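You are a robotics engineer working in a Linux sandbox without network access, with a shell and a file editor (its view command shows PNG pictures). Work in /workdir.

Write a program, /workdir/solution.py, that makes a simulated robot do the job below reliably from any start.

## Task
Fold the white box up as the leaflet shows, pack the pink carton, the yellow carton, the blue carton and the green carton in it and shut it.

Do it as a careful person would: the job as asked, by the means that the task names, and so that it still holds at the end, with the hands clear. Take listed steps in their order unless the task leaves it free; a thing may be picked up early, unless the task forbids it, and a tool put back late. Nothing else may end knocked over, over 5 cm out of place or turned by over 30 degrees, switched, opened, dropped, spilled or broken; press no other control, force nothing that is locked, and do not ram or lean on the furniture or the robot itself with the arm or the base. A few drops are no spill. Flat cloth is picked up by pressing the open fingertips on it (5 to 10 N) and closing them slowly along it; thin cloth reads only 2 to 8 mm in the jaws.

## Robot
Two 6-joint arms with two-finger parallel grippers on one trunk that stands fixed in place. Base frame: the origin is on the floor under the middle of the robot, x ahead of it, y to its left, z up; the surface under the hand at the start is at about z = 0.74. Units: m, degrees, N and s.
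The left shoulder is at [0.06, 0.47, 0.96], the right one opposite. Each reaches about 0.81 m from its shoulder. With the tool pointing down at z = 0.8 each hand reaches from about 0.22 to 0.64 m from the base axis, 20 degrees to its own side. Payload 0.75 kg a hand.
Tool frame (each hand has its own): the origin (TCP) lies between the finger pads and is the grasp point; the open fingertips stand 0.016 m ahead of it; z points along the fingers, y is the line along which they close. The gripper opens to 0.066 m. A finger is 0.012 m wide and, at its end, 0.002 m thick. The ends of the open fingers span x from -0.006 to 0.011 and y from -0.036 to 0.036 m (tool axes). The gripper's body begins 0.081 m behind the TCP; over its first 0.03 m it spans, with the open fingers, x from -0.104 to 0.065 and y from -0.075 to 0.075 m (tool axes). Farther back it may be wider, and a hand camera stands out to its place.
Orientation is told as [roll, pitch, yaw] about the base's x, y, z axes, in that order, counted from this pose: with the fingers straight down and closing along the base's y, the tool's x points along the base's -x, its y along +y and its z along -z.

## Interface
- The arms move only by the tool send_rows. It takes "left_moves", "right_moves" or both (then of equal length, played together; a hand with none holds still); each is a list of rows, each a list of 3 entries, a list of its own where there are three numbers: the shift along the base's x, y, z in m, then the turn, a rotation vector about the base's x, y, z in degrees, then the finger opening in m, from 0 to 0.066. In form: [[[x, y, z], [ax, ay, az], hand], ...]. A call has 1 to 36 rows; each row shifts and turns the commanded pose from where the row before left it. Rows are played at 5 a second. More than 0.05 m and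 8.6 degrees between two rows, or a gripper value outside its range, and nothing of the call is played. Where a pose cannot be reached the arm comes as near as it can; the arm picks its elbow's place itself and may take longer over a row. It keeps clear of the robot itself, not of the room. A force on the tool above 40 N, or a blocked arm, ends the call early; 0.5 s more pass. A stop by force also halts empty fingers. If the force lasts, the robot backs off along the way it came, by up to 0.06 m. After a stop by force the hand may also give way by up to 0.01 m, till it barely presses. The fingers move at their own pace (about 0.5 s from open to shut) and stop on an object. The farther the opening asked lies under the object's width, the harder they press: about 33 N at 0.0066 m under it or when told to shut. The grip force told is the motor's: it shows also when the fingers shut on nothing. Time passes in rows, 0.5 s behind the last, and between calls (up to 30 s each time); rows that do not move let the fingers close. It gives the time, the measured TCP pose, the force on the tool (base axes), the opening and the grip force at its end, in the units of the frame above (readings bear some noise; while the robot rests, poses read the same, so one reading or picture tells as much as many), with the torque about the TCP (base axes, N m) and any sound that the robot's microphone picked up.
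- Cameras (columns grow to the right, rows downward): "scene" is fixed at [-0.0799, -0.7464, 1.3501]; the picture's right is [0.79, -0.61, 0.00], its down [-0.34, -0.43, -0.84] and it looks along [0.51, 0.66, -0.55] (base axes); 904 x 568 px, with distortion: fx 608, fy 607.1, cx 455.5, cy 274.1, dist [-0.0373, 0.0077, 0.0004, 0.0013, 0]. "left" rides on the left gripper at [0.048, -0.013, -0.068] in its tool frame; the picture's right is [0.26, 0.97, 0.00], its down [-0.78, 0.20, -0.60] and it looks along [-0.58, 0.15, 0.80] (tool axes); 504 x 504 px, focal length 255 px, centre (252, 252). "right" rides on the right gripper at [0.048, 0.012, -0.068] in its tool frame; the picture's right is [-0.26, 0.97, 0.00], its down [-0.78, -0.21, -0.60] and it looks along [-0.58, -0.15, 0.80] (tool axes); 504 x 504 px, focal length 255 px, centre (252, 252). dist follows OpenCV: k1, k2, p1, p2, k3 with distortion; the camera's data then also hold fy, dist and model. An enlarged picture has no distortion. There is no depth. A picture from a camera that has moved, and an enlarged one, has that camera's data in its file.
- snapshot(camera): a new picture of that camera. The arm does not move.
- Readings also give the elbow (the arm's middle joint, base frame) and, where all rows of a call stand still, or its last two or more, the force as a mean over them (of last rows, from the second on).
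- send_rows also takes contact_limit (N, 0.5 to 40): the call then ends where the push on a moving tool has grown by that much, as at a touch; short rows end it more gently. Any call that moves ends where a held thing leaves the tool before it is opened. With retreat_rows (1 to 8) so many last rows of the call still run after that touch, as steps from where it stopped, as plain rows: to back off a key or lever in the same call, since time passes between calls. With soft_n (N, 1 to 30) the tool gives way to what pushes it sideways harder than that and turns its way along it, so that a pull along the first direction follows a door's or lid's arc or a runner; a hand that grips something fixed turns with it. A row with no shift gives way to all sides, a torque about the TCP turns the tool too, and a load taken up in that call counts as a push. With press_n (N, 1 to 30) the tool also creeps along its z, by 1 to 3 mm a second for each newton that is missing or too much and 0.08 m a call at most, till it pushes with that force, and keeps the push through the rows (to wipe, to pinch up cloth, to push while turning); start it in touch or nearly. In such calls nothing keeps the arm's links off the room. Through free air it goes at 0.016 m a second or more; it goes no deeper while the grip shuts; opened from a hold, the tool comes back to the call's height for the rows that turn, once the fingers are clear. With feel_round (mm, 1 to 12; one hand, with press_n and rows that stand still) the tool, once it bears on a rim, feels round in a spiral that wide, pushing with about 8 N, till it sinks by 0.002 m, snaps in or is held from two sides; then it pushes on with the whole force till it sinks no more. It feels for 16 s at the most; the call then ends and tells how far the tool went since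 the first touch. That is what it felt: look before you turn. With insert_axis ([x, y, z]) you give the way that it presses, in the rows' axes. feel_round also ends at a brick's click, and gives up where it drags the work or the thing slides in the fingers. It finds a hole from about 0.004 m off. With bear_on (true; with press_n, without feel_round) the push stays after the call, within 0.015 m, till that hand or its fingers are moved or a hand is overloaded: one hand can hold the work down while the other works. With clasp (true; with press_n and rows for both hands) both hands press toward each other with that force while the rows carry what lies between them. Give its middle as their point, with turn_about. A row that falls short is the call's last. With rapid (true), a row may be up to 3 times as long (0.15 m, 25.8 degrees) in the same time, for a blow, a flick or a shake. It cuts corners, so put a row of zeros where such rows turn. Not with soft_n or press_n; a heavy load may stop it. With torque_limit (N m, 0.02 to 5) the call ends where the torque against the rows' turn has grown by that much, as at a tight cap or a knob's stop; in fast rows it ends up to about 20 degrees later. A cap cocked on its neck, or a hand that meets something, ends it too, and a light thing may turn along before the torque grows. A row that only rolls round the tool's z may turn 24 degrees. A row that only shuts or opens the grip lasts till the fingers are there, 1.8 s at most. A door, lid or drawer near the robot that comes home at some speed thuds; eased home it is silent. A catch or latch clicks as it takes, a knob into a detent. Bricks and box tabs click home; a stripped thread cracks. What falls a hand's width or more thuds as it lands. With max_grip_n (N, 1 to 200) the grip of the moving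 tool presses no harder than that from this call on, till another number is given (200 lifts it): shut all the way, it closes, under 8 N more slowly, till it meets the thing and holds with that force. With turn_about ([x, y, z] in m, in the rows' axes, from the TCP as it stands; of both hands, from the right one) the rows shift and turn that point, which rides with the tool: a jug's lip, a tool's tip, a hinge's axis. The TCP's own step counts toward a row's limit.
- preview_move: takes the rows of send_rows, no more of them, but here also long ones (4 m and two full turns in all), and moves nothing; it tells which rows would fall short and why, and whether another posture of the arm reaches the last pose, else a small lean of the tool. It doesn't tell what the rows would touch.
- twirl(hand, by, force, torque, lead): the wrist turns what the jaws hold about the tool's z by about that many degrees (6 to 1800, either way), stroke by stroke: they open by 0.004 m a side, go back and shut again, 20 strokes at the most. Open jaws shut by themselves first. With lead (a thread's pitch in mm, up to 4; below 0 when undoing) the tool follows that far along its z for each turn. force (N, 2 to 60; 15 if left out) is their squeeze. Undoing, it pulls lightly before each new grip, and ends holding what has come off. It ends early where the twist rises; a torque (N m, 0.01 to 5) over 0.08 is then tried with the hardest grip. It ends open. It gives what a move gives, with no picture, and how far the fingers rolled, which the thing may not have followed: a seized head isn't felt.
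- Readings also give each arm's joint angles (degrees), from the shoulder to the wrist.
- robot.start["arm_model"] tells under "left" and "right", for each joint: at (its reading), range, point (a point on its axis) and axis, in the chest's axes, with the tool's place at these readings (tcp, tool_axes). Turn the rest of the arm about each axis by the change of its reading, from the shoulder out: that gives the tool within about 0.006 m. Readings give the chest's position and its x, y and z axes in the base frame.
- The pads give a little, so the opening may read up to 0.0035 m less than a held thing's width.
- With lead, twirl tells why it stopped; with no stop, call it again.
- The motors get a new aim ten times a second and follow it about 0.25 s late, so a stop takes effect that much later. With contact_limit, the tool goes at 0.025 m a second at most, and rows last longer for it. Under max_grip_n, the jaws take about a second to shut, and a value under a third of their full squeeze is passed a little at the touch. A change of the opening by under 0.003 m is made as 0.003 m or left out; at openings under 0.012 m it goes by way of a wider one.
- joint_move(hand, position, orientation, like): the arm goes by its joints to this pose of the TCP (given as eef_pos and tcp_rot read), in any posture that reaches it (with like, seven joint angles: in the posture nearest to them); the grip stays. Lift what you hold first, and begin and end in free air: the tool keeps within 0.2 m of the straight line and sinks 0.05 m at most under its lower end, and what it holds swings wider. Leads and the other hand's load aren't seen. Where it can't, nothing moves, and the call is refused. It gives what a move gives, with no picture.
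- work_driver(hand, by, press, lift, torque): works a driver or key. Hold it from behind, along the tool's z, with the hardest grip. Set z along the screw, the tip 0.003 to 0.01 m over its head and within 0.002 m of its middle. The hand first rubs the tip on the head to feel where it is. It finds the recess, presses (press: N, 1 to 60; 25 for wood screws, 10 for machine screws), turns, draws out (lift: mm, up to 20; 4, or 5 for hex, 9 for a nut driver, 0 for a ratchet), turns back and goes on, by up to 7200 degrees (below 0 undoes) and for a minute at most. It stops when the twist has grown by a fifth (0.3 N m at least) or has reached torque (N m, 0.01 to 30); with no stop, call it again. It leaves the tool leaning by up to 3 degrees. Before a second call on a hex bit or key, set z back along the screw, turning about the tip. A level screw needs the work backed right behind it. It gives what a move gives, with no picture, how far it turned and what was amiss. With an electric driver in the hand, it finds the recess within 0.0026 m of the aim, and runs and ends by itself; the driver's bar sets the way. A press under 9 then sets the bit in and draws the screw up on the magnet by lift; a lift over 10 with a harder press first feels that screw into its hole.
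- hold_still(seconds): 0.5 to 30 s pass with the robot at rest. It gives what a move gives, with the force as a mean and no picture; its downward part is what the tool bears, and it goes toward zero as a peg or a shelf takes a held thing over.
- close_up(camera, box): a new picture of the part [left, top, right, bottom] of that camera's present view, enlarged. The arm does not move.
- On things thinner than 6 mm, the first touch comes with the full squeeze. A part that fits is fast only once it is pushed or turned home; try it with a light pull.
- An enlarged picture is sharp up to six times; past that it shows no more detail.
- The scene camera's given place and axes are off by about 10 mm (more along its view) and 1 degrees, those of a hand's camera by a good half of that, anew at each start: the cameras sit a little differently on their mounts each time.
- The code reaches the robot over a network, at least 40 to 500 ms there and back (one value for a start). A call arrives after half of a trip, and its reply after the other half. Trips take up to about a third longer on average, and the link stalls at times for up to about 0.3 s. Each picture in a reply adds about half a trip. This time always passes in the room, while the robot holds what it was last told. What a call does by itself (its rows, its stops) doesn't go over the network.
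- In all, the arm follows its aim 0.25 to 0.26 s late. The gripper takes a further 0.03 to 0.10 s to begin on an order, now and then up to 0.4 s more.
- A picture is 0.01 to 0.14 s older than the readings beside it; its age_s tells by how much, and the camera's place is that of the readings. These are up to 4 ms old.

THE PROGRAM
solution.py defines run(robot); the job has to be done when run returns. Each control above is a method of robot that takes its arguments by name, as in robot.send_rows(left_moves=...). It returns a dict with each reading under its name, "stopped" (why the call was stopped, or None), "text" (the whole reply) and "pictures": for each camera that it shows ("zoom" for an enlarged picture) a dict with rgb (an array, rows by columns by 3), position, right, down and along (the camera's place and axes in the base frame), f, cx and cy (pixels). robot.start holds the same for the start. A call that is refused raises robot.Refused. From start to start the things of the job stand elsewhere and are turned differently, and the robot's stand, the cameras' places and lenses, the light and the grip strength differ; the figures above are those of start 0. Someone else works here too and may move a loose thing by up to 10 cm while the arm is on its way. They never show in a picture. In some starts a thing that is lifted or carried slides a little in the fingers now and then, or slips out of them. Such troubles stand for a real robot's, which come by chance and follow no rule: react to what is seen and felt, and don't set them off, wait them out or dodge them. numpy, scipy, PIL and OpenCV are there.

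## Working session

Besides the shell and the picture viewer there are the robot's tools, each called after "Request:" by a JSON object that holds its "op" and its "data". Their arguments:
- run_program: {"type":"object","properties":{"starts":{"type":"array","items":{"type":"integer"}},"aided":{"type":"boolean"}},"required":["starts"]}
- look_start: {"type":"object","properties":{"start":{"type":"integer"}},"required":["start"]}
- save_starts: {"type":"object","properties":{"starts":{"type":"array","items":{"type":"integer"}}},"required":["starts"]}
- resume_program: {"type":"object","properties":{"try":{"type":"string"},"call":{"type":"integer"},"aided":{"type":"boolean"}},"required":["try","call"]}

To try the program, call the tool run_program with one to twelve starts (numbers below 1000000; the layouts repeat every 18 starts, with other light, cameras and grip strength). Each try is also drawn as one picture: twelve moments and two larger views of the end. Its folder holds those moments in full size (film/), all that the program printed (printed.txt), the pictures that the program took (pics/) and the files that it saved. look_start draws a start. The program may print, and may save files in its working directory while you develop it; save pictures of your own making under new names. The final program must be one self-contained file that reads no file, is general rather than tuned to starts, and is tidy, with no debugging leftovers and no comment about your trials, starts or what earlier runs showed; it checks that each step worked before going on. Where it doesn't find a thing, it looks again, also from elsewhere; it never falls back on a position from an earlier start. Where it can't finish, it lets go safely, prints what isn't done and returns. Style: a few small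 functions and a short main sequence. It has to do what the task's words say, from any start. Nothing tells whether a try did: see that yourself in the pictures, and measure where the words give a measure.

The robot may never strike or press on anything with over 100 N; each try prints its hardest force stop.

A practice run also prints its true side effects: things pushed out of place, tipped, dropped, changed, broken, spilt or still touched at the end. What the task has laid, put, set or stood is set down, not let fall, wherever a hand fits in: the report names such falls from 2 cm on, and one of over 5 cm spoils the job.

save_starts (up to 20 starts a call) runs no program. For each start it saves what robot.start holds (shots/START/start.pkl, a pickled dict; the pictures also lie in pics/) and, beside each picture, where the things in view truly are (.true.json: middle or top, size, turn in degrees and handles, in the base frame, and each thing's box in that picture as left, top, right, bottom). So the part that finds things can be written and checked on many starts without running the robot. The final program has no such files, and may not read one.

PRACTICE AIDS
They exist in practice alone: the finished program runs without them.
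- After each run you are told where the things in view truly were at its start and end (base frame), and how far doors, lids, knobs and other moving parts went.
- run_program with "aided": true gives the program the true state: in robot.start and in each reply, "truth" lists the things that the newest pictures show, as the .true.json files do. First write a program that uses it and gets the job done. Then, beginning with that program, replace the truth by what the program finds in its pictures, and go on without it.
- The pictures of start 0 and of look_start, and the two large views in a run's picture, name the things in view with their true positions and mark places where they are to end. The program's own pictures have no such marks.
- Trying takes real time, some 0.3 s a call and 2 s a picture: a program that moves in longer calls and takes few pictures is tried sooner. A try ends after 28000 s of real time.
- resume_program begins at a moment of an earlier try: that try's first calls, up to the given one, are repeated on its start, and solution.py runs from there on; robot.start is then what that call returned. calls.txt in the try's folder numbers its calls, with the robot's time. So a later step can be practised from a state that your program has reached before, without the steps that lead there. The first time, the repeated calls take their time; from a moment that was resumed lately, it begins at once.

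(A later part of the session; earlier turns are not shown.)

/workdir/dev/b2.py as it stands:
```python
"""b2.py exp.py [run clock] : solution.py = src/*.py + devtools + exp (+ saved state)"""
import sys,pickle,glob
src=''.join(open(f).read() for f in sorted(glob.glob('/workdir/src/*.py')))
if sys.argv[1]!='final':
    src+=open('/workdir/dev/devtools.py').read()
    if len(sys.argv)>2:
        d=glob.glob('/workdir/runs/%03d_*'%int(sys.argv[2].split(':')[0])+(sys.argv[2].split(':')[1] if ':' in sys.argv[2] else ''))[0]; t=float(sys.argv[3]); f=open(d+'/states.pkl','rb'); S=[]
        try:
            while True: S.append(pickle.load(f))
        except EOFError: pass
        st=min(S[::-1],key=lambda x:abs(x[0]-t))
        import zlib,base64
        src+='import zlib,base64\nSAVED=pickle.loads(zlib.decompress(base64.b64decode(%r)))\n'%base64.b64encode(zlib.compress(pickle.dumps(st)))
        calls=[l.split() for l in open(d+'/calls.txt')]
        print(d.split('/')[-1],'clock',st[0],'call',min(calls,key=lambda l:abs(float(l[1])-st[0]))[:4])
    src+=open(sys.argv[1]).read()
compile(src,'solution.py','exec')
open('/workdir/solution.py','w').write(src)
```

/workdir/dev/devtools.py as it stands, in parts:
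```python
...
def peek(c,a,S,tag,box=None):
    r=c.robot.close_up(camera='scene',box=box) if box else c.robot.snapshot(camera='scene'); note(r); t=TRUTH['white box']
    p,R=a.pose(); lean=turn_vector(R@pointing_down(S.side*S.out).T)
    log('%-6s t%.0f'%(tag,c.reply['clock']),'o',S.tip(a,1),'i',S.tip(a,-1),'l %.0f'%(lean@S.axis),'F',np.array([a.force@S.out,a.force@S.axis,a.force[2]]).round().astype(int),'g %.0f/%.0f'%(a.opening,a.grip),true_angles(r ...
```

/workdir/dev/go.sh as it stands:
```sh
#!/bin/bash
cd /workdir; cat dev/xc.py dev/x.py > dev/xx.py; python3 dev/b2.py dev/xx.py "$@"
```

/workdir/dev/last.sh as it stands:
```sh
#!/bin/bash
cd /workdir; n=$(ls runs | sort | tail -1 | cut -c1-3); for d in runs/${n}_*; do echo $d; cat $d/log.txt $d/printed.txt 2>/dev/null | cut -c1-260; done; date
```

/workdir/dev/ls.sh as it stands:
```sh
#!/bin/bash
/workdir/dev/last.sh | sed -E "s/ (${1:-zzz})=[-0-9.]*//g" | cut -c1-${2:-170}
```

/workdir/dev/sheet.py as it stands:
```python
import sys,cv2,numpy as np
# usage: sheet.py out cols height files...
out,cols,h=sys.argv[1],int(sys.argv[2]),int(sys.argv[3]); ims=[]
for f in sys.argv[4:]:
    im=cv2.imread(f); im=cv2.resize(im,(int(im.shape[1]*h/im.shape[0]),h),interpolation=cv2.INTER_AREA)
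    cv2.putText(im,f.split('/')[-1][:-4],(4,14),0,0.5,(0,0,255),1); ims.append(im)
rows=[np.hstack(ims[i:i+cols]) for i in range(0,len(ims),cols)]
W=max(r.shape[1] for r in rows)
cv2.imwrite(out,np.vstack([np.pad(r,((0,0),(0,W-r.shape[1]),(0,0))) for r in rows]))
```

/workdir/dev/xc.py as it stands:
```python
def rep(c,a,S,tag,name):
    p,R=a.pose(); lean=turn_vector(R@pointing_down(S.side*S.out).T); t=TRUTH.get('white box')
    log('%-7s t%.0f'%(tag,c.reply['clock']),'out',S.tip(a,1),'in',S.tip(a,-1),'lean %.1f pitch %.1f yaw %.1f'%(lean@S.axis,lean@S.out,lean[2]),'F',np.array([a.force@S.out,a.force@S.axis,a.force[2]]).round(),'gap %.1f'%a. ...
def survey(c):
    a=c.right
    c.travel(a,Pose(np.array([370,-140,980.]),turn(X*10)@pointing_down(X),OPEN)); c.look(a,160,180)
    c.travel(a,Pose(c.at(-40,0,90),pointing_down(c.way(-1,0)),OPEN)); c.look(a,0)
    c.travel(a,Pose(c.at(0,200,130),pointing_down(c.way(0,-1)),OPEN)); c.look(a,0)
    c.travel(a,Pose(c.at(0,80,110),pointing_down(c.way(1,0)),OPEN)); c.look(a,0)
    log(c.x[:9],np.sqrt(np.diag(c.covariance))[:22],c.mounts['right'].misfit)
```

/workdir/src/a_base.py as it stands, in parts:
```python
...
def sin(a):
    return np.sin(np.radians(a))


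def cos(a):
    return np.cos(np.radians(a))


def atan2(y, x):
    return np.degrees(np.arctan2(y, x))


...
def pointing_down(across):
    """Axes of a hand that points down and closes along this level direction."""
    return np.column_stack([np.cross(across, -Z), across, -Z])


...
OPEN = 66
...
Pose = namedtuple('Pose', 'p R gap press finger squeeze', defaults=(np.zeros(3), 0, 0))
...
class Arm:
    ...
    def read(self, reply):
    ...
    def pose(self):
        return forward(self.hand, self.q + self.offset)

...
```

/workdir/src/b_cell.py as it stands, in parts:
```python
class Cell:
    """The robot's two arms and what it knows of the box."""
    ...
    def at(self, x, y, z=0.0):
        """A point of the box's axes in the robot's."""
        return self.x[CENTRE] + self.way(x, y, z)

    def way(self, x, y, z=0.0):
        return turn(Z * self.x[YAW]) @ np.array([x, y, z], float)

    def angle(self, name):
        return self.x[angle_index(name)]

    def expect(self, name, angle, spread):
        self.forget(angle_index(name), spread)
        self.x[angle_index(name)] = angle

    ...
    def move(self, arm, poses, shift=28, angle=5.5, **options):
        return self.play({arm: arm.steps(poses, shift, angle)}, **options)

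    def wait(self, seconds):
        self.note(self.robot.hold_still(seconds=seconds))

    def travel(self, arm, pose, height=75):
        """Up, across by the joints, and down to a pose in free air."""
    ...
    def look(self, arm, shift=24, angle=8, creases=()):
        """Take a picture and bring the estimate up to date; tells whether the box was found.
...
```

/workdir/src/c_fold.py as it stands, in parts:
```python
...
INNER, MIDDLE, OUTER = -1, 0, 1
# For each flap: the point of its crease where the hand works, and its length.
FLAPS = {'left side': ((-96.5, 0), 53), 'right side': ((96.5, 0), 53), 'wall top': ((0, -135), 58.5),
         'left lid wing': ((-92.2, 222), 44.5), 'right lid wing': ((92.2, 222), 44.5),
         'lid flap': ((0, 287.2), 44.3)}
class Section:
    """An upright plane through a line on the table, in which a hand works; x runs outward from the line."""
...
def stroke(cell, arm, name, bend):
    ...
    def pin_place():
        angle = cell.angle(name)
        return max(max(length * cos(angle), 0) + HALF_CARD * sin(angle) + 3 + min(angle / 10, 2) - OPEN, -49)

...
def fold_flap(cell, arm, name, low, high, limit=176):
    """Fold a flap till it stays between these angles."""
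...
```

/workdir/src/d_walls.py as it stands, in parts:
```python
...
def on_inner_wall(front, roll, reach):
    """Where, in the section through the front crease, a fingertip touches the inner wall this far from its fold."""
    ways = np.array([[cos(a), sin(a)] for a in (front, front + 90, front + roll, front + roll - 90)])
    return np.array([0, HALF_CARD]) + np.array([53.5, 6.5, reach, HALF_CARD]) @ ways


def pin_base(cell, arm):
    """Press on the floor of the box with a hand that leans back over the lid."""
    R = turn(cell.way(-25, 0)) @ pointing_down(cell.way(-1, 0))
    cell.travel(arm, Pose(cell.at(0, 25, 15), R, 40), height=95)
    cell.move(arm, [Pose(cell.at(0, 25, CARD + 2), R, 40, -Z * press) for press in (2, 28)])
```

```bash
cd /workdir && dev/ls.sh 'lbe|rbe' 220; ls runs/041_start15/pics | tail -20; ls start0/pics
```

```text
runs/041_start15
look1 l t634 ok 49/72 [ 309.6 -142.1  739.3  181.7] err [-0.4  0.9] -0 | wt=88 iw=1 ls=78 lfe=79 rs=76 rfe=73 | true iw=1.4 lfe=77.6 ls=78.5 rfe=70.8 rs=75.5 wt=87.3
lift   t640 o [44.5 70.9] i [42.2 70.9] l -1 F [ 4  1 -5] g 2/12 bw=0.2 fw=32.2 iw=-1.0 lfe=77.6 ls=78.5 rfe=70.8 rs=75.5 wt=59.1 [ 310 -143  742] -178.0
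open   t644 o [70.2  1.9] i [14.7 36.7] l 32 F [ 5  2 12] g 66/0 fw=10.4 iw=0.3 lfe=77.6 ls=78.5 rfe=70.8 rs=75.5 wt=78.3 [ 310 -143  741] -178.0
f50    t647 o [38.6 23.1] i [-17.7  57.4] l 31 F [ 6  1 -3] g 66/1 fw=34.1 iw=0.3 lfe=77.6 ls=78.5 rfe=70.8 rs=75.5 wt=78.3 [ 310 -143  741] -178.0
f84    t649 o [12.2 39.2] i [-43.7  74. ] l 32 F [8 3 1] g 66/1 fw=71.3 iw=0.3 lfe=86.7 ls=76.0 rfe=91.5 rs=71.0 wt=75.8 [ 310 -143  741] -178.0
look2 l t649 ok 45/75 [ 309.8 -142.   739.2  181.5] err [-0.2  1. ] -1 | fw=74 wt=72 iw=1 ls=78 lfe=79 rs=76 rfe=73 | true fw=71.3 iw=0.3 lfe=86.7 ls=76.0 rfe=91.5 rs=71.0 wt=75.8
r95    t652 o [10.6 41. ] i [-44.8  52.7] l 12 F [2 1 0] g 57/26 fw=74.8 iw=6.3 lfe=98.6 ls=80.6 rfe=106.0 rs=77.2 wt=82.6 [ 310 -144  742] -178.0
r112   t653 o [10.  41.1] i [-45.5  49.7] l 9 F [2 0 2] g 56/25 fw=75.8 iw=6.7 lfe=101.1 ls=81.8 rfe=109.1 rs=78.8 wt=84.0 [ 310 -144  741] -178.0
r135   t654 o [11.3 40.5] i [-44.5  46.8] l 6 F [3 2 7] g 56/25 fw=74.4 iw=6.7 lfe=101.0 ls=83.7 rfe=110.0 rs=81.1 wt=87.8 [ 310 -144  741] -178.0
r160   t656 o [17.4 38.7] i [-38.6  42.3] l 4 F [ 6  2 11] g 56/25 fw=68.6 iw=6.8 lfe=95.7 ls=88.2 rfe=105.1 rs=86.7 wt=96.7 [ 310 -144  741] -178.0
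sq     t657 o [17.5 38.6] i [-38.3  40.4] l 2 F [ 8  4 19] g 56/24 fw=68.2 iw=7.8 lfe=95.5 ls=89.4 rfe=105.3 rs=88.3 wt=97.9 [ 310 -144  741] -178.0
open   t660 o [17.5 38.6] i [-38.2  40.2] l 2 F [0 0 0] g 56/24 fw=68.3 iw=8.1 lfe=94.3 ls=89.6 rfe=103.9 rs=88.5 wt=97.6 [ 310 -144  741] -178.0
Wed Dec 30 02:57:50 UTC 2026
403_zoom.json
403_zoom.png
405_zoom.json
405_zoom.png
407_zoom.json
407_zoom.png
408_left.json
408_left.png
411_zoom.json
411_zoom.png
413_zoom.json
413_zoom.png
415_zoom.json
415_zoom.png
417_zoom.json
417_zoom.png
419_zoom.json
419_zoom.png
422_zoom.json
422_zoom.png
000_left.json
000_left.png
000_right.json
000_right.png
000_scene.json
000_scene.png
```

```bash
cd /workdir && python3 dev/sheet.py pics/s.png 3 330 runs/041_start15/pics/{400,403,405,407,411,419}_zoom.png 2>&1 | tail -2; ls runs/041_start15/pics | grep zoom.png
```

```text
400_zoom.png
403_zoom.png
405_zoom.png
407_zoom.png
411_zoom.png
413_zoom.png
415_zoom.png
417_zoom.png
419_zoom.png
422_zoom.png
```

View /workdir/pics/s.png

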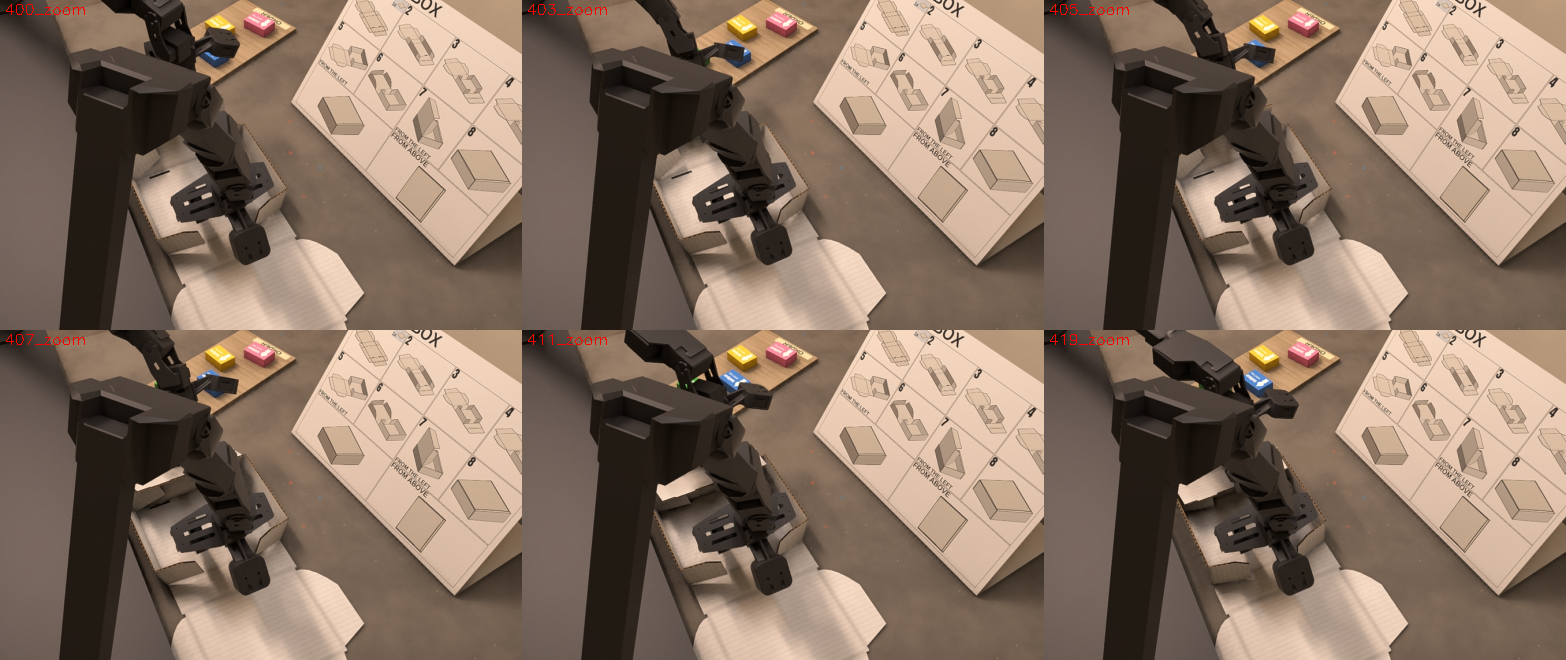

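```bash
cd /workdir && ls -ld --time-style=full-iso runs/03[3-9]* runs/04* | awk '{print $7,$9}' | cut -c1-8,19-; for r in 033 038 041; do tail -1 runs/${r}_start15/calls.txt | cut -c1-60; done
cat > dev/x.py <<'EOF'
def between(S,o,i,press=0,squeeze=0):
    d=np.array(o)-i
    return S.pose(INNER,*i,atan2(-d[1],d[0]),np.linalg.norm(d),press,0,squeeze)
def on_front(f,h): return np.array([h*cos(f)+1.5*sin(f),h*sin(f)+1.5-1.5*cos(f)])
def run(robot):
    c=Cell(robot); a=c.right; l=c.left; B=[250,150,700,430]
    c.expect('inner wall',1,0.5); c.expect('wall top',87,4)
    c.travel(a,Pose(c.at(0,60,130),pointing_down(c.way(-1,0)),OPEN))
    c.travel(a,Pose(c.at(0,40,100),pointing_down(c.way(-1,0)),OPEN))
    pin_base(c,a)
    S=Section(c,l,(0,-81.5),(0,-1))
    c.travel(l,S.pose(MIDDLE,86,125,0,OPEN),height=85)
    c.travel(l,S.pose(MIDDLE,70,105,0,OPEN),height=85)
    c.travel(l,S.pose(MIDDLE,56,85,0,OPEN),height=85); c.look(l,12,3); peek(c,l,S,'hov',B)
    S=Section(c,l,(0,-81.5),(0,-1),S.side)
    def held(f,gap): return S.pose(MIDDLE,53.5*cos(f),53.5*sin(f)+45,-f*.5,gap)
    c.move(l,[held(0,40)],shift=15); c.move(l,[held(0,0)],max_grip_n=12)
    c.move(l,[held(f,0) for f in (12,24,38)],shift=7); peek(c,l,S,'lift',B)
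    c.move(l,[held(f,0) for f in (26,16)],shift=7)
    c.move(l,[held(16,OPEN)]*2+[S.pose(OUTER,68,5,33,OPEN)],shift=15,max_grip_n=200); peek(c,l,S,'open',B)
    def under(f): return S.pose(OUTER,*on_front(f,45),33+f/7,OPEN,pull=3)
    c.move(l,[S.pose(OUTER,46,5,33,OPEN)]+[under(f) for f in (20,35,50)],shift=7); peek(c,l,S,'f50',B)
    c.move(l,[under(f) for f in (65,86)],shift=7); peek(c,l,S,'f86',B)
    for r,reach,h in ((75,40,45),(95,38,44),(110,36,38),(125,35,33),(145,34,28),(165,33,24)):
        c.move(l,[between(S,on_front(86,h),on_inner_wall(86,r,reach),6 if 90<r<150 else 0)],shift=5,angle=3); peek(c,l,S,'r%d'%r,B)
    c.move(l,[S.pose(MIDDLE,-3,22,0,10),S.pose(MIDDLE,-3,22,0,0)]); peek(c,l,S,'sq',B)
    c.wait(1)
    c.move(l,[S.pose(MIDDLE,-4,22,0,30),S.pose(MIDDLE,-4,22,0,30)]); peek(c,l,S,'open',B)
EOF
dev/go.sh 39 620
```

```text
02:15:25 runs/033_start15
02:22:05 runs/034_start15
02:27:40 runs/035_start15
02:32:03 runs/036_start15
02:35:02 runs/037_start15
02:40:31 runs/038_start15
02:46:09 runs/039_start15
02:48:13 runs/040_start15
02:52:27 runs/041_start15
163 294.0 s snapshot
329 606.8 s snapshot
365 660.6 s close_up
039_start15 clock 619.7 call ['334', '619.7', 's', 'send_rows']
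```

Request:
{"op": "resume_program", "data": {"try": "039_start15", "call": 334, "aided": true}}

```text
start 15: the program ran to its end; ended at 672 s after 38 calls; force stops 0; side effects: toy box is still touched; toy box front is still touched; toy box inner is still touched; picture: runs/042_start15/film.png
truly, at the start (base frame, m): white box middle [0.394, -0.181, 0.741], turned -177.0 degrees; pink carton middle [0.581, 0.222, 0.76], turned 115.0 degrees; white box inside top [0.394, -0.183, 0.743], turned -177.0 degrees; yellow carton middle [0.499, 0.244, 0.76], turned 105.0 degrees; blue carton middle [0.454, 0.173, 0.76], turned 108.0 degrees; green carton middle [0.372, 0.195, 0.76], turned 118.0 degrees; order board middle [0.486, 0.212, 0.744], turned 111.0 degrees; white box inner wall middle [0.385, -0.014, 0.741], turned to -0.0 degrees (shut 90.0, open 0.0); white box right front ear middle [0.266, -0.08, 0.741], turned to -0.0 degrees (shut 90.0, open 0.0); white box wall top middle [0.387, -0.043, 0.741], turned to -0.0 degrees (shut 90.0, open 0.0); white box front wall middle [0.388, -0.073, 0.741], turned to -0.0 degrees (shut 90.0, open 0.0); white box right side middle [0.271, -0.187, 0.741], turned to 0.0 degrees (shut 90.0, open 0.0); white box right back ear middle [0.277, -0.294, 0.741], turned to 0.0 degrees (shut 90.0, open 0.0); white box left front ear middle [0.511, -0.067, 0.741], turned to -0.0 degrees (shut 90.0, open 0.0); white box back wall middle [0.399, -0.289, 0.741], turned to -0.0 degrees (shut 90.0, open 0.0); white box left side middle [0.517, -0.175, 0.741], turned to 0.0 degrees (shut 90.0, open 0.0)
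truly, at the end (base frame, m): white box middle [0.309, -0.14, 0.741], turned -177.0 degrees; pink carton middle [0.581, 0.222, 0.76], turned 115.0 degrees; white box inside top [0.309, -0.142, 0.743], turned -177.0 degrees; yellow carton middle [0.499, 0.244, 0.76], turned 105.0 degrees; blue carton middle [0.454, 0.173, 0.76], turned 108.0 degrees; green carton middle [0.372, 0.195, 0.76], turned 118.0 degrees; white box wall top middle [0.305, -0.062, 0.795], turned to 88.7 degrees (shut 90.0, open 0.0); white box inner wall middle [0.306, -0.091, 0.792], turned to 7.9 degrees (shut 90.0, open 0.0); white box front wall middle [0.305, -0.058, 0.768], turned to 89.5 degrees (shut 90.0, open 0.0); white box back wall middle [0.314, -0.248, 0.741], turned to 0.0 degrees (shut 90.0, open 0.0); white box left front ear middle [0.373, -0.067, 0.768], turned to 107.6 degrees (shut 90.0, open 0.0); white box right back ear middle [0.246, -0.229, 0.767], turned to 74.9 degrees (shut 90.0, open 0.0); white box left back ear middle [0.381, -0.223, 0.768], turned to 72.4 degrees (shut 90.0, open 0.0); white box right front ear middle [0.236, -0.079, 0.767], turned to 118.0 degrees (shut 90.0, open 0.0); white box right side middle [0.213, -0.145, 0.768], turned to 91.5 degrees (shut 90.0, open 0.0); white box left side middle [0.405, -0.135, 0.768], turned to 90.6 degrees (shut 90.0, open 0.0)
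truly, parts that move: white box inner wall turns from 90 (shut) to 0 (open) degrees: -0 at the start, -0 to 9.3 on the way, 7.9 at the end; white box right front ear turns from 90 (shut) to 0 (open) degrees: -0 at the start, -0 to 124.2 on the way, 118 at the end; white box wall top turns from 90 (shut) to 0 (open) degrees: -0 at the start, -0 to 91.2 on the way, 88.7 at the end; white box front wall turns from 90 (shut) to 0 (open) degrees: -0 at the start, -0 to 90.1 on the way, 89.5 at the end; white box right side turns from 90 (shut) to 0 (open) degrees: 0 at the start, 0 to 91.5 on the way, 91.5 at the end; white box right back ear turns from 90 (shut) to 0 (open) degrees: 0 at the start, 0 to 74.9 on the way, 74.9 at the end; white box left front ear turns from 90 (shut) to 0 (open) degrees: -0 at the start, -0 to 116 on the way, 107.6 at the end; white box back wall turns from 90 (shut) to 0 (open) degrees: -0 at the start, -0 to 0.5 on the way, 0 at the end
```

```bash
cd /workdir && dev/ls.sh 'lbe|rbe' 200
```

```text
runs/042_start15
look1 l t638 ok 36/58 [ 308.1 -142.4  739.3  181. ] err [-2.9  0.6] -1 | wt=88 iw=1 ls=78 lfe=79 rs=76 rfe=73 | true iw=1.4 lfe=77.6 ls=78.5 rfe=70.8 rs=75.5 wt=87.3
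hov    t638 o [88.4 84. ] i [22.5 83.9] l -0 F [4 2 0] g 66/0 iw=1.4 lfe=77.6 ls=78.5 rfe=70.8 rs=75.5 wt=87.3 [ 311 -143  741] -178.0
lift   t644 o [51.6 71.4] i [46.4 69.7] l -18 F [-2 -1 -7] g 6/13 bw=0.5 fw=28.9 iw=1.5 lfe=77.6 ls=78.5 rfe=70.8 rs=75.5 wt=60.9 [ 309 -140  742] -177.0
open   t649 o [69.1  2.3] i [13.6 37.9] l 33 F [0 0 1] g 66/0 fw=10.8 iw=1.3 lfe=77.6 ls=78.5 rfe=70.7 rs=75.5 wt=82.4 [ 309 -140  741] -177.0
f50    t652 o [30.  27.2] i [-20.7  69.3] l 40 F [ 1 -2 -4] g 66/0 fw=46.0 iw=1.3 lfe=77.6 ls=78.5 rfe=72.3 rs=74.0 wt=82.4 [ 309 -140  741] -177.0
f86    t654 o [ 7.4 42.6] i [-39.2  89.2] l 45 F [ 8  2 -2] g 66/0 fw=85.5 lfe=103.6 ls=76.6 rfe=108.1 rs=72.6 wt=68.7 [ 309 -140  741] -177.0
r75    t656 o [ 4.8 47.9] i [-39.9  71.9] l 28 F [4 1 3] g 51/1 fw=89.4 iw=1.2 lfe=109.7 ls=79.2 rfe=115.0 rs=75.9 wt=70.1 [ 309 -140  741] -177.0
r95    t658 o [ 4.8 48.2] i [-42.1  60.2] l 14 F [0 0 9] g 48/2 fw=90.1 iw=4.4 lfe=116.0 ls=86.0 rfe=124.2 rs=84.9 wt=81.5 [ 309 -140  741] -177.0
r110   t659 o [ 5.2 45.2] i [-37.7  53.6] l 11 F [ 6  2 14] g 44/2 fw=88.5 iw=4.9 lfe=111.4 ls=90.9 rfe=120.0 rs=91.5 wt=91.2 [ 309 -140  741] -177.0
r125   t661 o [ 4.  47.5] i [-38.1  53.3] l 8 F [ 9  3 19] g 42/14 fw=88.6 iw=6.3 lfe=110.7 ls=90.9 rfe=119.8 rs=91.5 wt=90.2 [ 309 -140  741] -177.0
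r145   t662 o [ 4.2 50.6] i [-37.8  53. ] l 3 F [ 9  4 22] g 42/27 fw=88.7 iw=8.0 lfe=109.9 ls=90.8 rfe=119.5 rs=91.5 wt=89.1 [ 309 -140  741] -177.0
r165   t663 o [ 4.3 52.1] i [-37.8  53.1] l 1 F [ 6  3 20] g 42/26 fw=88.7 iw=9.3 lfe=108.6 ls=90.6 rfe=119.2 rs=91.5 wt=88.1 [ 309 -140  741] -177.0
sq     t669 o [ 3.9 52.3] i [-28.   54.1] l 3 F [ 3  2 19] g 32/28 fw=89.2 iw=8.2 lfe=107.3 ls=90.5 rfe=118.3 rs=91.5 wt=88.6 [ 309 -140  741] -177.0
open   t672 o [ 3.7 52.6] i [-28.3  54. ] l 3 F [18  8 25] g 32/6 fw=89.5 iw=7.9 lfe=107.6 ls=90.6 rfe=118.0 rs=91.5 wt=88.7 [ 309 -140  741] -177.0
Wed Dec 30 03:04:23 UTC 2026
```

```bash
cd /workdir && sed -E "s/ (lbe|rbe)=[-0-9.]*//g" runs/038_start15/log.txt | cut -c1-190 | head -24; grep -n "wall top" -B3 -A3 runs/038_start15/solution.py 2>/dev/null | tail -12; ls runs/038_start15 | head -20
```

```text
look1 r t452 ok 39/57 [ 311.9 -144.7  739.5  180.3] err [-0.1  0.3] 0 | wt=6 ls=78 lfe=79 rs=76 rfe=73 | true iw=-1.1 lfe=77.7 ls=78.5 rfe=70.9 rs=75.7 wt=4.6
press  t454 o [58.7  1.2] i [-6.7  3.7] l 2.2 F [ 3 -1 19] g 65.5/0 4.6 -1.1
close  t456 o [56.5  1.6] i [-6.7  3.7] l 1.9 F [ 8 -4 11] g 63.2/8 5.1 -1.0
roll41 t458 o [52.4 17. ] i [-9.   3.9] l -12.1 F [ 6 -5 14] g 62.8/8 13.7 7.2
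roll48 t460 o [45.5 28.6] i [-11.    4.2] l -23.4 F [ 7 -4 15] g 61.6/8 20.9 13.3
roll48 t462 o [36.6 37.7] i [-11.2   4.6] l -34.7 F [ 8 -4 17] g 58.1/6 30.9 14.7
look2 r t471 ok 160/212 [ 308.5 -163.9  739.4  181.4] err [-0.5  1.1] 0 | wt=15 ls=78 lfe=79 rs=76 rfe=73 | true iw=-0.9 lfe=77.7 ls=78.5 rfe=70.9 rs=75.7 wt=11.2
sw34/48 t480 o [48.  22.3] i [-7.5  4. ] l -18.2 F [ 4 -2 19] g 58.5/8 23.7 7.8
sw52/48 t484 o [37.5 37. ] i [-8.9  4.7] l -34.9 F [ 8 -4 16] g 56.6/7 35.9 13.8
sw52/48 t484 o [36.7 36.8] i [-9.8  4.5] l -34.8 F [ 9 -4 18] g 56.6/8 35.9 13.6
look3 r t493 ok 166/220 [ 308.4 -175.9  739.3  182.1] err [-0.6  1.1] 0 | wt=16 ls=78 lfe=79 rs=76 rfe=73 | true iw=-0.5 lfe=77.7 ls=78.5 rfe=70.8 rs=75.7 wt=15.7
sw37/48 t502 o [46.2 21. ] i [-6.5  4. ] l -17.9 F [ 6 -3 18] g 55.4/8 28.2 6.9
sw56/48 t505 o [37.6 34.8] i [-6.2  4.3] l -34.8 F [ 7 -5 19] g 53.4/7 40.4 12.6
look4 r t513 ok 165/212 [ 308.1 -183.4  739.3  182.5] err [-0.9  0.6] -0 | wt=17 ls=78 lfe=79 rs=76 rfe=73 | true iw=0.7 lfe=77.6 ls=78.5 rfe=70.8 rs=75.7 wt=19.5
sw41/48 t523 o [44.  20.6] i [-7.6  4. ] l -17.9 F [ 3 -2 19] g 54.2/8 32.8 7.2
sw64/48 t526 o [34.2 33.3] i [-7.   4.5] l -34.9 F [ 8 -3 21] g 50.3/8 42.9 14.2
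look5 r t534 ok 182/210 [ 307.4 -191.2  739.3  183. ] err [-0.6  0.8] 0 | wt=23 iw=6 ls=78 lfe=79 rs=76 rfe=73 | true iw=0.9 lfe=77.6 ls=78.5 rfe=70.8 rs=75.7 wt=21.4
sw46/48 t543 o [43.1 21.1] i [-10.4   3.9] l -17.8 F [ 7 -3 18] g 56.2/8 37.1 8.0
sw68/48 t546 o [31.2 34.2] i [-11.7   4.4] l -34.8 F [ 6 -3 21] g 52.3/8 52.0 12.3
sw68/48 t552 o [30.4 34.4] i [-12.4   4.5] l -35.0 F [ 8 -5 19] g 52.3/7 52.2 12.3
look6 r t560 ok 182/219 [ 307.2 -198.7  739.3  183.2] err [0.2 1.3] 0 | wt=28 iw=7 ls=78 lfe=79 rs=76 rfe=73 | true iw=1.3 lfe=77.6 ls=78.5 rfe=70.8 rs=75.7 wt=28.3
sw81/48 t570 o [16.6 13.3] i [-12.8   4.2] l -17.3 F [ 4 -4 15] g 30.8/0 70.0 11.5
sw152/48 t572 o [-12.    6.7] i [-15.5   4.3] l -34.1 F [ 7 -3 14] g 4.3/1 115.1 5.0
sw153/48 t573 o [-12.    6.7] i [-15.5   4.3] l -34.4 F [ 6 -3 17] g 4.3/1 115.4 5.0
877-
878-def trace(c,a,S,tag,name):
879:    if name=='wall top': name='wall top,inner wall'
880-    p,R=a.pose(); lean=turn_vector(R@pointing_down(S.side*S.out).T); t=TRUTH.get('white box')
881-    log('%-6s t%.0f'%(tag,c.reply['clock']),'o',S.tip(a,1),'i',S.tip(a,-1),'l %.1f'%(lean@S.axis),'F',np.array([a.force@S.out,a.force@S.axis,a.force[2]]).round().astype(int),'g %.1f/%.0f'%(a.opening,a.grip),*[TRUTH.get(n,{}).get('now') for n in name.split(',')])
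882-def etrace(c,a,name,pose):
--
900-    log(c.x[:9],np.sqrt(np.diag(c.covariance))[:22],c.mounts['right'].misfit)
901-def run(robot):
902-    c=Cell(robot); a=c.right; l=c.left; B=[250,150,700,430]
903:    c.expect('inner wall',0,1); c.expect('wall top',5,2)
904:    fold_flap(c,a,'wall top',80,110,160)
calls.txt
film
film.png
log.txt
look01.jpg
look01.pkl
look02.jpg
look02.pkl
look03.jpg
look03.pkl
look04.jpg
look04.pkl
look05.jpg
look05.pkl
look06.jpg
look06.pkl
look07.jpg
look07.pkl
look08.jpg
look08.pkl
```

```bash
cd /workdir && for r in 036 037; do echo $r; sed -E "s/ (lbe|rbe)=[-0-9.]*//g" runs/${r}_start15/log.txt | cut -c1-170 | head -4; grep -A4 "^def run" runs/${r}_start15/solution.py | cut -c1-200; done; head -3 runs/038_start15/calls.txt; grep -n "45[0-2]\.[0-9] s" runs/038_start15/calls.txt | cut -c1-80; grep -n " 4[4-7][0-9]\.[0-9] s" runs/036_start15/calls.txt | cut -c1-60 | head -20
```

```text
036
[ 38.9  25.1 127.1  58.7  22.4  72.6] [-0.   0.9  0.4] [-7.3 -8.5 29.8]
look1 l t458 ok 52/83 [ 311.5 -141.8  739.4  179.9] err [-1.5  2.2] -0 | wt=2 iw=30 ls=78 lfe=79 rs=76 rfe=73 | true iw=-1.1 lfe=77.7 ls=78.5 rfe=70.9 rs=75.7 wt=4.6
[-51.3  25.2 108.  -45.3  28.1 -12.4]
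down   t460 o [123.4   1.5] i [81.1 28.7] l 33 F [6 3 7] g 50/0 iw=-1.1 lfe=77.7 ls=78.5 rfe=70.9 rs=75.7 wt=4.6 [ 313 -144  741] -180.0
def run(robot):
    c=Cell(robot); a=c.right; l=c.left; B=[250,150,700,430]
    pin_base(c,a); log(a.q,a.pose()[1][:,0],a.force)
    S=Section(c,l,(0,-81.5),(0,-1))
    c.travel(l,S.pose(OUTER,135,60,33,OPEN)); c.look(l,12,3); log(l.q)
037
look1 l t458 ok 74/79 [ 311.3 -144.1  739.4  180.3] err [-1.7  0.9] 0 | wt=6 ls=78 lfe=79 rs=76 rfe=73 | true iw=-1.1 lfe=77.7 ls=78.5 rfe=70.9 rs=75.7 wt=4.6
lift   t467 o [ 12.8 100.7] i [-29.4 128.1] l 33 F [4 3 0] g 50/1 fw=74.6 iw=6.5 lfe=85.0 ls=76.0 rfe=83.6 rs=70.6 wt=13.5 [ 313 -144  741] -180.0
off    t473 o [163.8  27.1] i [108.6  63.1] l 33 F [1 0 1] g 66/0 fw=37.7 iw=1.4 lfe=77.9 ls=76.0 rfe=71.1 rs=70.6 wt=7.2 [ 313 -144  741] -180.0
look2 l t473 ok 44/60 [ 311.5 -144.   739.3  180.3] err [-1.5  0. ] 0 | fw=36 wt=10 ls=78 lfe=79 rs=76 rfe=73 | true fw=37.7 iw=1.4 lfe=77.9 ls=76.0 rfe=71.1 rs=70.6 wt=7
def run(robot):
    c=Cell(robot); a=c.right; l=c.left; B=[250,150,700,430]
    c.expect('inner wall',0,1); c.expect('wall top',5,2)
    pin_base(c,a)
    S=Section(c,l,(0,-81.5),(0,-1))
1 1.1 s hold_still
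2 5.8 s send_rows
3 6.0 s snapshot
235:235 451.7 s send_rows
236:236 451.8 s snapshot
228:228 441.4 s hold_still
229:229 443.5 s send_rows
230:230 444.9 s send_rows
231:231 446.7 s send_rows
232:232 446.8 s snapshot
233:233 448.4 s send_rows
234:234 449.6 s hold_still
235:235 454.0 s send_rows
236:236 455.1 s send_rows
237:237 457.8 s send_rows
238:238 457.9 s snapshot
239:239 459.6 s send_rows
240:240 460.4 s send_rows
241:241 460.5 s close_up
242:242 462.2 s send_rows
243:243 462.4 s close_up
244:244 466.0 s send_rows
245:245 466.1 s close_up
246:246 469.2 s send_rows
247:247 469.3 s close_up
```

```bash
cd /workdir
python3 - <<'EOF'
import re
p='/workdir/src/c_fold.py'; s=open(p).read()
s=s.replace("'wall top': ((0, -135), 58.5),","'wall top': ((0, -135), 58.5),\n         'inner wall': ((0, -141.5), 52),")
s=s.replace("""        angle = cell.angle(name)
        return max(""","""        angle = cell.angle(name)
        return -4 if name == 'inner wall' else max(""")
open(p,'w').write(s)
p='/workdir/dev/devtools.py'; s=open(p).read()
s=s.replace("if name=='wall top': name=","if name in('wall top','inner wall'): name=")
open(p,'w').write(s)
EOF
cp dev/x.py dev/x42.py
cat > dev/x.py <<'EOF'
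def run(robot):
    c=Cell(robot); a=c.right; l=c.left; B=[250,150,700,430]
    c.expect('inner wall',0,1); c.expect('wall top',5,2)
    c.travel(a,Pose(c.at(0,-60,130),pointing_down(c.way(0,-1)),OPEN))
    c.travel(a,Pose(c.at(0,-100,100),pointing_down(c.way(0,-1)),OPEN))
    fold_flap(c,a,'inner wall',58,76,128)
EOF
dev/go.sh 35 449
```

```text
035_start15 clock 448.4 call ['233', '448.4', 's', 'send_rows']
```

Request:
{"op": "resume_program", "data": {"try": "035_start15", "call": 233, "aided": true}}

```text
start 15: the program crashed; ended at 734 s after 173 calls; force stops 0; side effects: none; picture: runs/043_start15/film.png
truly, at the start (base frame, m): white box middle [0.394, -0.181, 0.741], turned -177.0 degrees; pink carton middle [0.581, 0.222, 0.76], turned 115.0 degrees; white box inside top [0.394, -0.183, 0.743], turned -177.0 degrees; yellow carton middle [0.499, 0.244, 0.76], turned 105.0 degrees; blue carton middle [0.454, 0.173, 0.76], turned 108.0 degrees; green carton middle [0.372, 0.195, 0.76], turned 118.0 degrees; order board middle [0.486, 0.212, 0.744], turned 111.0 degrees; white box inner wall middle [0.385, -0.014, 0.741], turned to -0.0 degrees (shut 90.0, open 0.0); white box right front ear middle [0.266, -0.08, 0.741], turned to -0.0 degrees (shut 90.0, open 0.0); white box wall top middle [0.387, -0.043, 0.741], turned to -0.0 degrees (shut 90.0, open 0.0); white box front wall middle [0.388, -0.073, 0.741], turned to -0.0 degrees (shut 90.0, open 0.0); white box right side middle [0.271, -0.187, 0.741], turned to 0.0 degrees (shut 90.0, open 0.0); white box right back ear middle [0.277, -0.294, 0.741], turned to 0.0 degrees (shut 90.0, open 0.0); white box left front ear middle [0.511, -0.067, 0.741], turned to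 -0.0 degrees (shut 90.0, open 0.0); white box back wall middle [0.399, -0.289, 0.741], turned to -0.0 degrees (shut 90.0, open 0.0); white box left side middle [0.517, -0.175, 0.741], turned to 0.0 degrees (shut 90.0, open 0.0)
truly, at the end (base frame, m): white box middle [0.306, -0.144, 0.742], turned -179.0 degrees; pink carton middle [0.581, 0.222, 0.76], turned 115.0 degrees; white box inside top [0.306, -0.146, 0.743], turned -179.0 degrees; yellow carton middle [0.499, 0.244, 0.76], turned 105.0 degrees; blue carton middle [0.454, 0.173, 0.76], turned 108.0 degrees; green carton middle [0.372, 0.195, 0.76], turned 118.0 degrees; white box right front ear middle [0.228, -0.058, 0.775], turned to 70.7 degrees (shut 90.0, open 0.0); white box inner wall middle [0.302, 0.016, 0.76], turned to 40.8 degrees (shut 90.0, open 0.0); white box left front ear middle [0.378, -0.058, 0.774], turned to 77.5 degrees (shut 90.0, open 0.0); white box front wall middle [0.303, -0.036, 0.742], turned to -1.0 degrees (shut 90.0, open 0.0); white box wall top middle [0.303, -0.006, 0.742], turned to 4.4 degrees (shut 90.0, open 0.0); white box right side middle [0.203, -0.146, 0.768], turned to 75.7 degrees (shut 90.0, open 0.0); white box left side middle [0.408, -0.142, 0.768], turned to 78.5 degrees (shut 90.0, open 0.0); white box right back ear middle [0.232, -0.231, 0.774], turned to 75.0 degrees (shut 90.0, open 0.0); order board middle [0.486, 0.212, 0.744], turned 111.0 degrees; white box left back ear middle [0.382, -0.229, 0.773], turned to 72.5 degrees (shut 90.0, open 0.0)
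truly, parts that move: white box inner wall turns from 90 (shut) to 0 (open) degrees: -0 at the start, -1.1 to 72.3 on the way, 40.8 at the end; white box right front ear turns from 90 (shut) to 0 (open) degrees: -0 at the start, -0 to 70.9 on the way, 70.7 at the end; white box wall top turns from 90 (shut) to 0 (open) degrees: -0 at the start, -0 to 11.8 on the way, 4.4 at the end; white box front wall turns from 90 (shut) to 0 (open) degrees: -0 at the start, -2.3 to -0 on the way, -1 at the end; white box right side turns from 90 (shut) to 0 (open) degrees: 0 at the start, 0 to 75.7 on the way, 75.7 at the end; white box right back ear turns from 90 (shut) to 0 (open) degrees: 0 at the start, 0 to 75.2 on the way, 75 at the end; white box left front ear turns from 90 (shut) to 0 (open) degrees: -0 at the start, -0 to 77.7 on the way, 77.5 at the end; white box back wall turns from 90 (shut) to 0 (open) degrees: -0 at the start, -0 to 0.1 on the way, 0.1 at the end
Traceback (most recent call last):
  File "solution.py", line 907, in run
    fold_flap(c,a,'inner wall',58,76,128)
    ~~~~~~~~~^^^^^^^^^^^^^^^^^^^^^^^^^^^^
  File "solution.py", line 767, in fold_flap
    raise Failed(f'the {name} does not stay folded')
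<run_path>.Failed: the inner wall does not stay folded
```

```bash
cd /workdir && dev/ls.sh 'lbe|rbe|lfe|rfe|ls|rs' 200
```

```text
runs/043_start15
look1 r t454 FAIL 22/47 [ 311.9 -144.6  739.5  180.3] err [-0.1  0.4] 0 | wt=5 | true iw=-1.1 wt=4.6
press  t457 o [62.6  0.7] i [-3.2  3.6] l 2.5 F [ 0 -1 23] g 65.9/0 3.3 -1.1
close  t458 o [56.3  0.9] i [-1.4  3.5] l 2.6 F [-4  1 25] g 57.7/5 2.2 -0.4
sw64/33 t462 o [32.  14.5] i [-1.5  4. ] l -17.4 F [ 0  0 24] g 35.1/0 2.1 -0.2
back   t472 o [61.6  3.4] i [-4.3  3.7] l 0.2 F [-6  2 18] g 65.9/0 2.7 -0.2
look2 r t476 ok 181/199 [ 311.2 -144.6  739.3  180.4] err [0.2 1.4] 0 | wt=4 iw=-5 | true fw=-1.0 iw=-0.2 wt=4.3
look3 r t479 FAIL 19/47 [ 311.  -145.4  739.5  180.3] err [0.  0.6] 0 | wt=4 iw=-5 | true fw=-1.0 iw=-0.2 wt=4.3
press  t481 o [63.2  0.7] i [-1.9  3.6] l 2.5 F [ 0  0 23] g 65.1/0 2.7 -0.2
close  t488 o [56.7  0.7] i [4.9 3.4] l 2.9 F [-2  0 22] g 51.9/8 1.8 -0.0
sw30/35 t491 o [53.  20.6] i [4.5 4.7] l -18.2 F [ 7 -3 24] g 51.1/9 8.7 12.8
sw54/36 t497 o [38.9 40.4] i [3.6 5.2] l -44.9 F [ 5 -1 23] g 49.9/7 11.2 37.6
back   t502 o [69.8  4.1] i [5.4 3.7] l -0.4 F [-2  1 19] g 64.4/0 1.1 16.7
look4 r t506 ok 177/204 [ 311.1 -138.   739.2  180.4] err [0.1 1. ] 0 | wt=4 iw=18 | true fw=-1.1 iw=16.7 wt=4.4
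look5 r t509 ok 42/54 [ 311.1 -138.2  739.1  180.4] err [0.1 0.8] 0 | wt=5 iw=19 | true fw=-1.1 iw=16.7 wt=4.4
press  t512 o [60.2  0.7] i [-3.3  3.7] l 2.7 F [ 0 -2 20] g 63.6/0 4.4 16.7
close  t513 o [52.5  0.8] i [-0.1  3.4] l 2.8 F [-2  1 21] g 52.6/3 2.1 16.7
sw38/33 t517 o [46.8 19.6] i [-0.6  4.1] l -18.2 F [ 3 -1 26] g 49.9/7 5.3 31.3
sw65/31 t524 o [32.7 38.9] i [-0.8  5. ] l -45.3 F [ 3 -2 21] g 47.6/7 10.4 53.8
back   t529 o [66.4  4.8] i [0.9 3.7] l -0.9 F [ 1 -1 17] g 65.5/0 2.3 27.9
look6 r t533 ok 184/203 [ 310.5 -135.5  739.1  180.3] err [-0.5  1.5] 0 | wt=5 iw=31 | true fw=-1.0 iw=27.9 wt=4.4
look7 r t536 ok 45/63 [ 310.7 -135.2  738.9  180.3] err [-0.3  1.8] 0 | wt=4 iw=30 | true fw=-1.0 iw=27.9 wt=4.4
press  t539 o [64.4  0.7] i [-1.5  3.4] l 2.4 F [-4  3 26] g 65.9/0 1.9 27.9
sw38/27 t541 o [44.3 18.6] i [-1.4  3.9] l -17.9 F [ 1  0 24] g 48.0/8 1.9 34.5
sw65/27 t546 o [31.1 37.6] i [-1.6  4.8] l -45.1 F [ 2 -1 19] g 46.4/7 6.2 55.8
back   t552 o [64.3  4.1] i [-1.5  3.4] l -0.6 F [-3  2 17] g 65.9/0 1.7 30.1
look8 r t555 ok 185/206 [ 309.8 -136.5  738.8  180.4] err [-0.2  0.5] 0 | wt=4 iw=34 | true fw=-1.0 iw=30.1 wt=4.3
look9 r t558 ok 54/64 [ 310.  -136.3  738.7  180.4] err [-0.   0.7] 0 | wt=4 iw=32 | true fw=-1.0 iw=30.1 wt=4.3
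press  t561 o [62.6  0.6] i [-3.2  3.4] l 2.4 F [-2  0 24] g 65.9/0 2.9 30.1
sw41/30 t564 o [43.2 18.8] i [-2.8  3.9] l -17.9 F [-1  2 28] g 48.4/8 2.2 38.2
sw71/33 t568 o [30.  36.8] i [-1.6  4.9] l -45.2 F [ 1  0 22] g 44.9/8 6.1 59.7
back   t573 o [64.8  4.4] i [-0.7  3.4] l -0.9 F [-1  0 15] g 65.5/0 1.8 32.3
look10 r t577 ok 183/199 [ 309.7 -136.3  738.6  180.6] err [-0.3  1.7] -0 | wt=4 iw=36 | true fw=-1.1 iw=32.3 wt=4.2
look11 r t580 ok 56/67 [ 309.8 -136.3  738.5  180.5] err [-0.2  1.7] -0 | wt=3 iw=35 | true fw=-1.1 iw=32.3 wt=4.2
press  t583 o [65.   0.5] i [-0.9  3.3] l 2.4 F [ 0 -1 21] g 65.9/0 2.6 32.0
sw40/33 t586 o [43.9 18.3] i [-0.2  3.8] l -18.1 F [ 8 -5 20] g 46.4/7 1.9 37.0
sw67/34 t590 o [30.5 36.3] i [-1.5  4.5] l -44.8 F [ 2 -2 23] g 45.2/8 4.1 61.1
back   t596 o [63.4  4.3] i [-2.1  3.4] l -0.8 F [-1 -1 17] g 65.5/0 1.7 33.5
look12 r t599 ok 182/206 [ 308.1 -137.4  738.5  180.6] err [-0.9  1.6] -0 | wt=3 iw=37 | true fw=-1.0 iw=33.5 wt=4.4
look13 r t602 ok 55/67 [ 308.3 -137.3  738.4  180.6] err [-0.7  1.7] -0 | wt=3 iw=36 | true fw=-1.0 iw=33.5 wt=4.4
press  t605 o [64.   0.7] i [-1.5  3.1] l 2.1 F [ 6 -4 18] g 65.5/0 1.8 33.5
sw44/33 t608 o [41.7 18. ] i [-1.6  3.6] l -18.4 F [ 4 -2 22] g 45.6/8 2.0 40.8
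sw71/37 t612 o [28.6 35.4] i [-2.1  4.3] l -45.3 F [-3  1 25] g 43.7/8 3.8 65.9
back   t618 o [63.8  3.9] i [-1.7  3.3] l -0.6 F [-2  0 16] g 65.5/0 1.8 36.3
look14 r t622 ok 180/206 [ 307.9 -138.1  738.4  180.7] err [-0.1  0.9] -0 | wt=3 iw=40 | true fw=-1.0 iw=36.3 wt=4.3
look15 r t624 ok 54/67 [ 307.9 -138.1  738.3  180.7] err [-0.1  0.9] -0 | wt=3 iw=39 | true fw=-1.0 iw=36.3 wt=4.3
press  t627 o [64.3  0.5] i [-1.1  3.1] l 2.3 F [ 1 -1 20] g 65.5/0 1.8 36.3
sw45/33 t630 o [41.  17.3] i [-1.3  3.6] l -17.9 F [ 0  1 25] g 44.5/8 1.8 42.9
sw73/33 t635 o [28.1 34.5] i [-2.   4.5] l -44.9 F [-3  1 24] g 42.5/8 3.8 68.1
back   t640 o [64.2  3.8] i [-1.7  3.1] l -0.6 F [-2  0 16] g 65.9/0 1.9 38.4
look16 r t644 ok 183/207 [ 307.6 -138.2  738.3  180.7] err [-0.4  1.8] -0 | wt=3 iw=42 | true fw=-0.9 iw=38.4 wt=4.4
look17 r t647 ok 54/66 [ 307.7 -138.2  738.2  180.7] err [-0.3  1.8] -0 | wt=3 iw=41 | true fw=-0.9 iw=38.4 wt=4.4
press  t650 o [62.8  0.6] i [-2.3  3. ] l 2.1 F [ 7 -5 19] g 65.1/0 1.9 38.3
sw47/32 t652 o [40.  17.1] i [-2.4  3.5] l -17.7 F [-2  1 28] g 44.5/7 1.8 45.3
sw76/31 t658 o [27.2 33.9] i [-2.3  4.4] l -45.1 F [ 0  0 22] g 41.7/8 3.7 71.0
back   t663 o [62.7  3.7] i [-2.8  3.2] l -0.5 F [-1  0 16] g 65.5/0 2.0 39.4
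look18 r t667 ok 182/204 [ 306.7 -140.3  738.2  180.8] err [-0.3  0.7] -0 | wt=3 iw=43 | true fw=-1.0 iw=39.4 wt=4.3
look19 r t669 ok 59/71 [ 306.8 -140.3  738.1  180.8] err [-0.2  0.7] -0 | wt=3 iw=42 | true fw=-1.0 iw=39.4 wt=4.3
press  t672 o [62.8  0.4] i [-2.6  3.2] l 2.4 F [ 2 -2 21] g 65.5/0 2.2 39.4
sw47/33 t675 o [40.4 17.3] i [-2.4  3.7] l -17.6 F [ 2 -2 22] g 44.9/7 1.9 45.3
sw77/38 t680 o [26.6 33.7] i [-2.5  4.3] l -45.2 F [ 5 -3 23] g 41.3/7 3.9 71.4
back   t686 o [63.3  3.9] i [-2.2  3.1] l -0.8 F [ 1  0 13] g 65.5/0 2.0 40.0
look20 r t689 ok 181/208 [ 306.3 -141.5  738.1  181.1] err [0.3 1.5] 0 | wt=3 iw=44 | true fw=-1.0 iw=40.0 wt=4.3
look21 r t692 ok 54/65 [ 306.2 -141.4  738.1  181. ] err [0.2 1.6] 0 | wt=3 iw=43 | true fw=-1.0 iw=40.0 wt=4.3
press  t695 o [62.1  0.2] i [-3.3  3.2] l 2.6 F [ 0 -1 20] g 65.5/0 3.8 40.0
sw48/32 t697 o [39.6 17.2] i [-3.2  3.7] l -17.6 F [-1  2 27] g 44.9/8 2.1 46.6
sw79/32 t702 o [26.6 33.5] i [-2.4  4.6] l -44.9 F [ 2 -1 19] g 41.0/8 4.1 72.2
back   t708 o [64.   3.8] i [-1.5  3.1] l -0.7 F [-1  0 15] g 65.5/0 1.8 40.7
look22 r t711 ok 185/203 [ 305.9 -141.7  738.   181.1] err [-0.1  1.3] 0 | wt=3 iw=45 | true fw=-0.9 iw=40.7 wt=4.4
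look23 r t714 ok 58/68 [ 305.9 -141.6  738.   181.1] err [-0.1  1.4] 0 | wt=2 iw=44 | true fw=-0.9 iw=40.7 wt=4.4
press  t717 o [63.7  0.3] i [-2.1  3.1] l 2.4 F [ 2 -1 19] g 65.9/0 2.5 40.7
sw48/33 t720 o [40.2 16.9] i [-1.8  3.6] l -17.6 F [ 1 -1 22] g 44.1/7 1.8 45.4
sw77/34 t725 o [26.7 33.2] i [-2.6  4.2] l -44.6 F [ 2 -1 22] g 41.3/7 3.7 71.6
back   t730 o [62.6  3.8] i [-2.5  3.3] l -0.4 F [-1  0 15] g 65.1/0 2.0 40.8
look24 r t734 ok 187/208 [ 305.3 -142.5  738.   181.1] err [-0.7  1.5] 0 | wt=2 iw=45 | true fw=-1.0 iw=40.8 wt=4.4
Traceback (most recent call last):
  File "solution.py", line 907, in run
    fold_flap(c,a,'inner wall',58,76,128)
    ~~~~~~~~~^^^^^^^^^^^^^^^^^^^^^^^^^^^^
  File "solution.py", line 767, in fold_flap
    raise Failed(f'the {name} does not stay folded')
<run_path>.Failed: the inner wall does not stay folded
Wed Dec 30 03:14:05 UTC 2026
```

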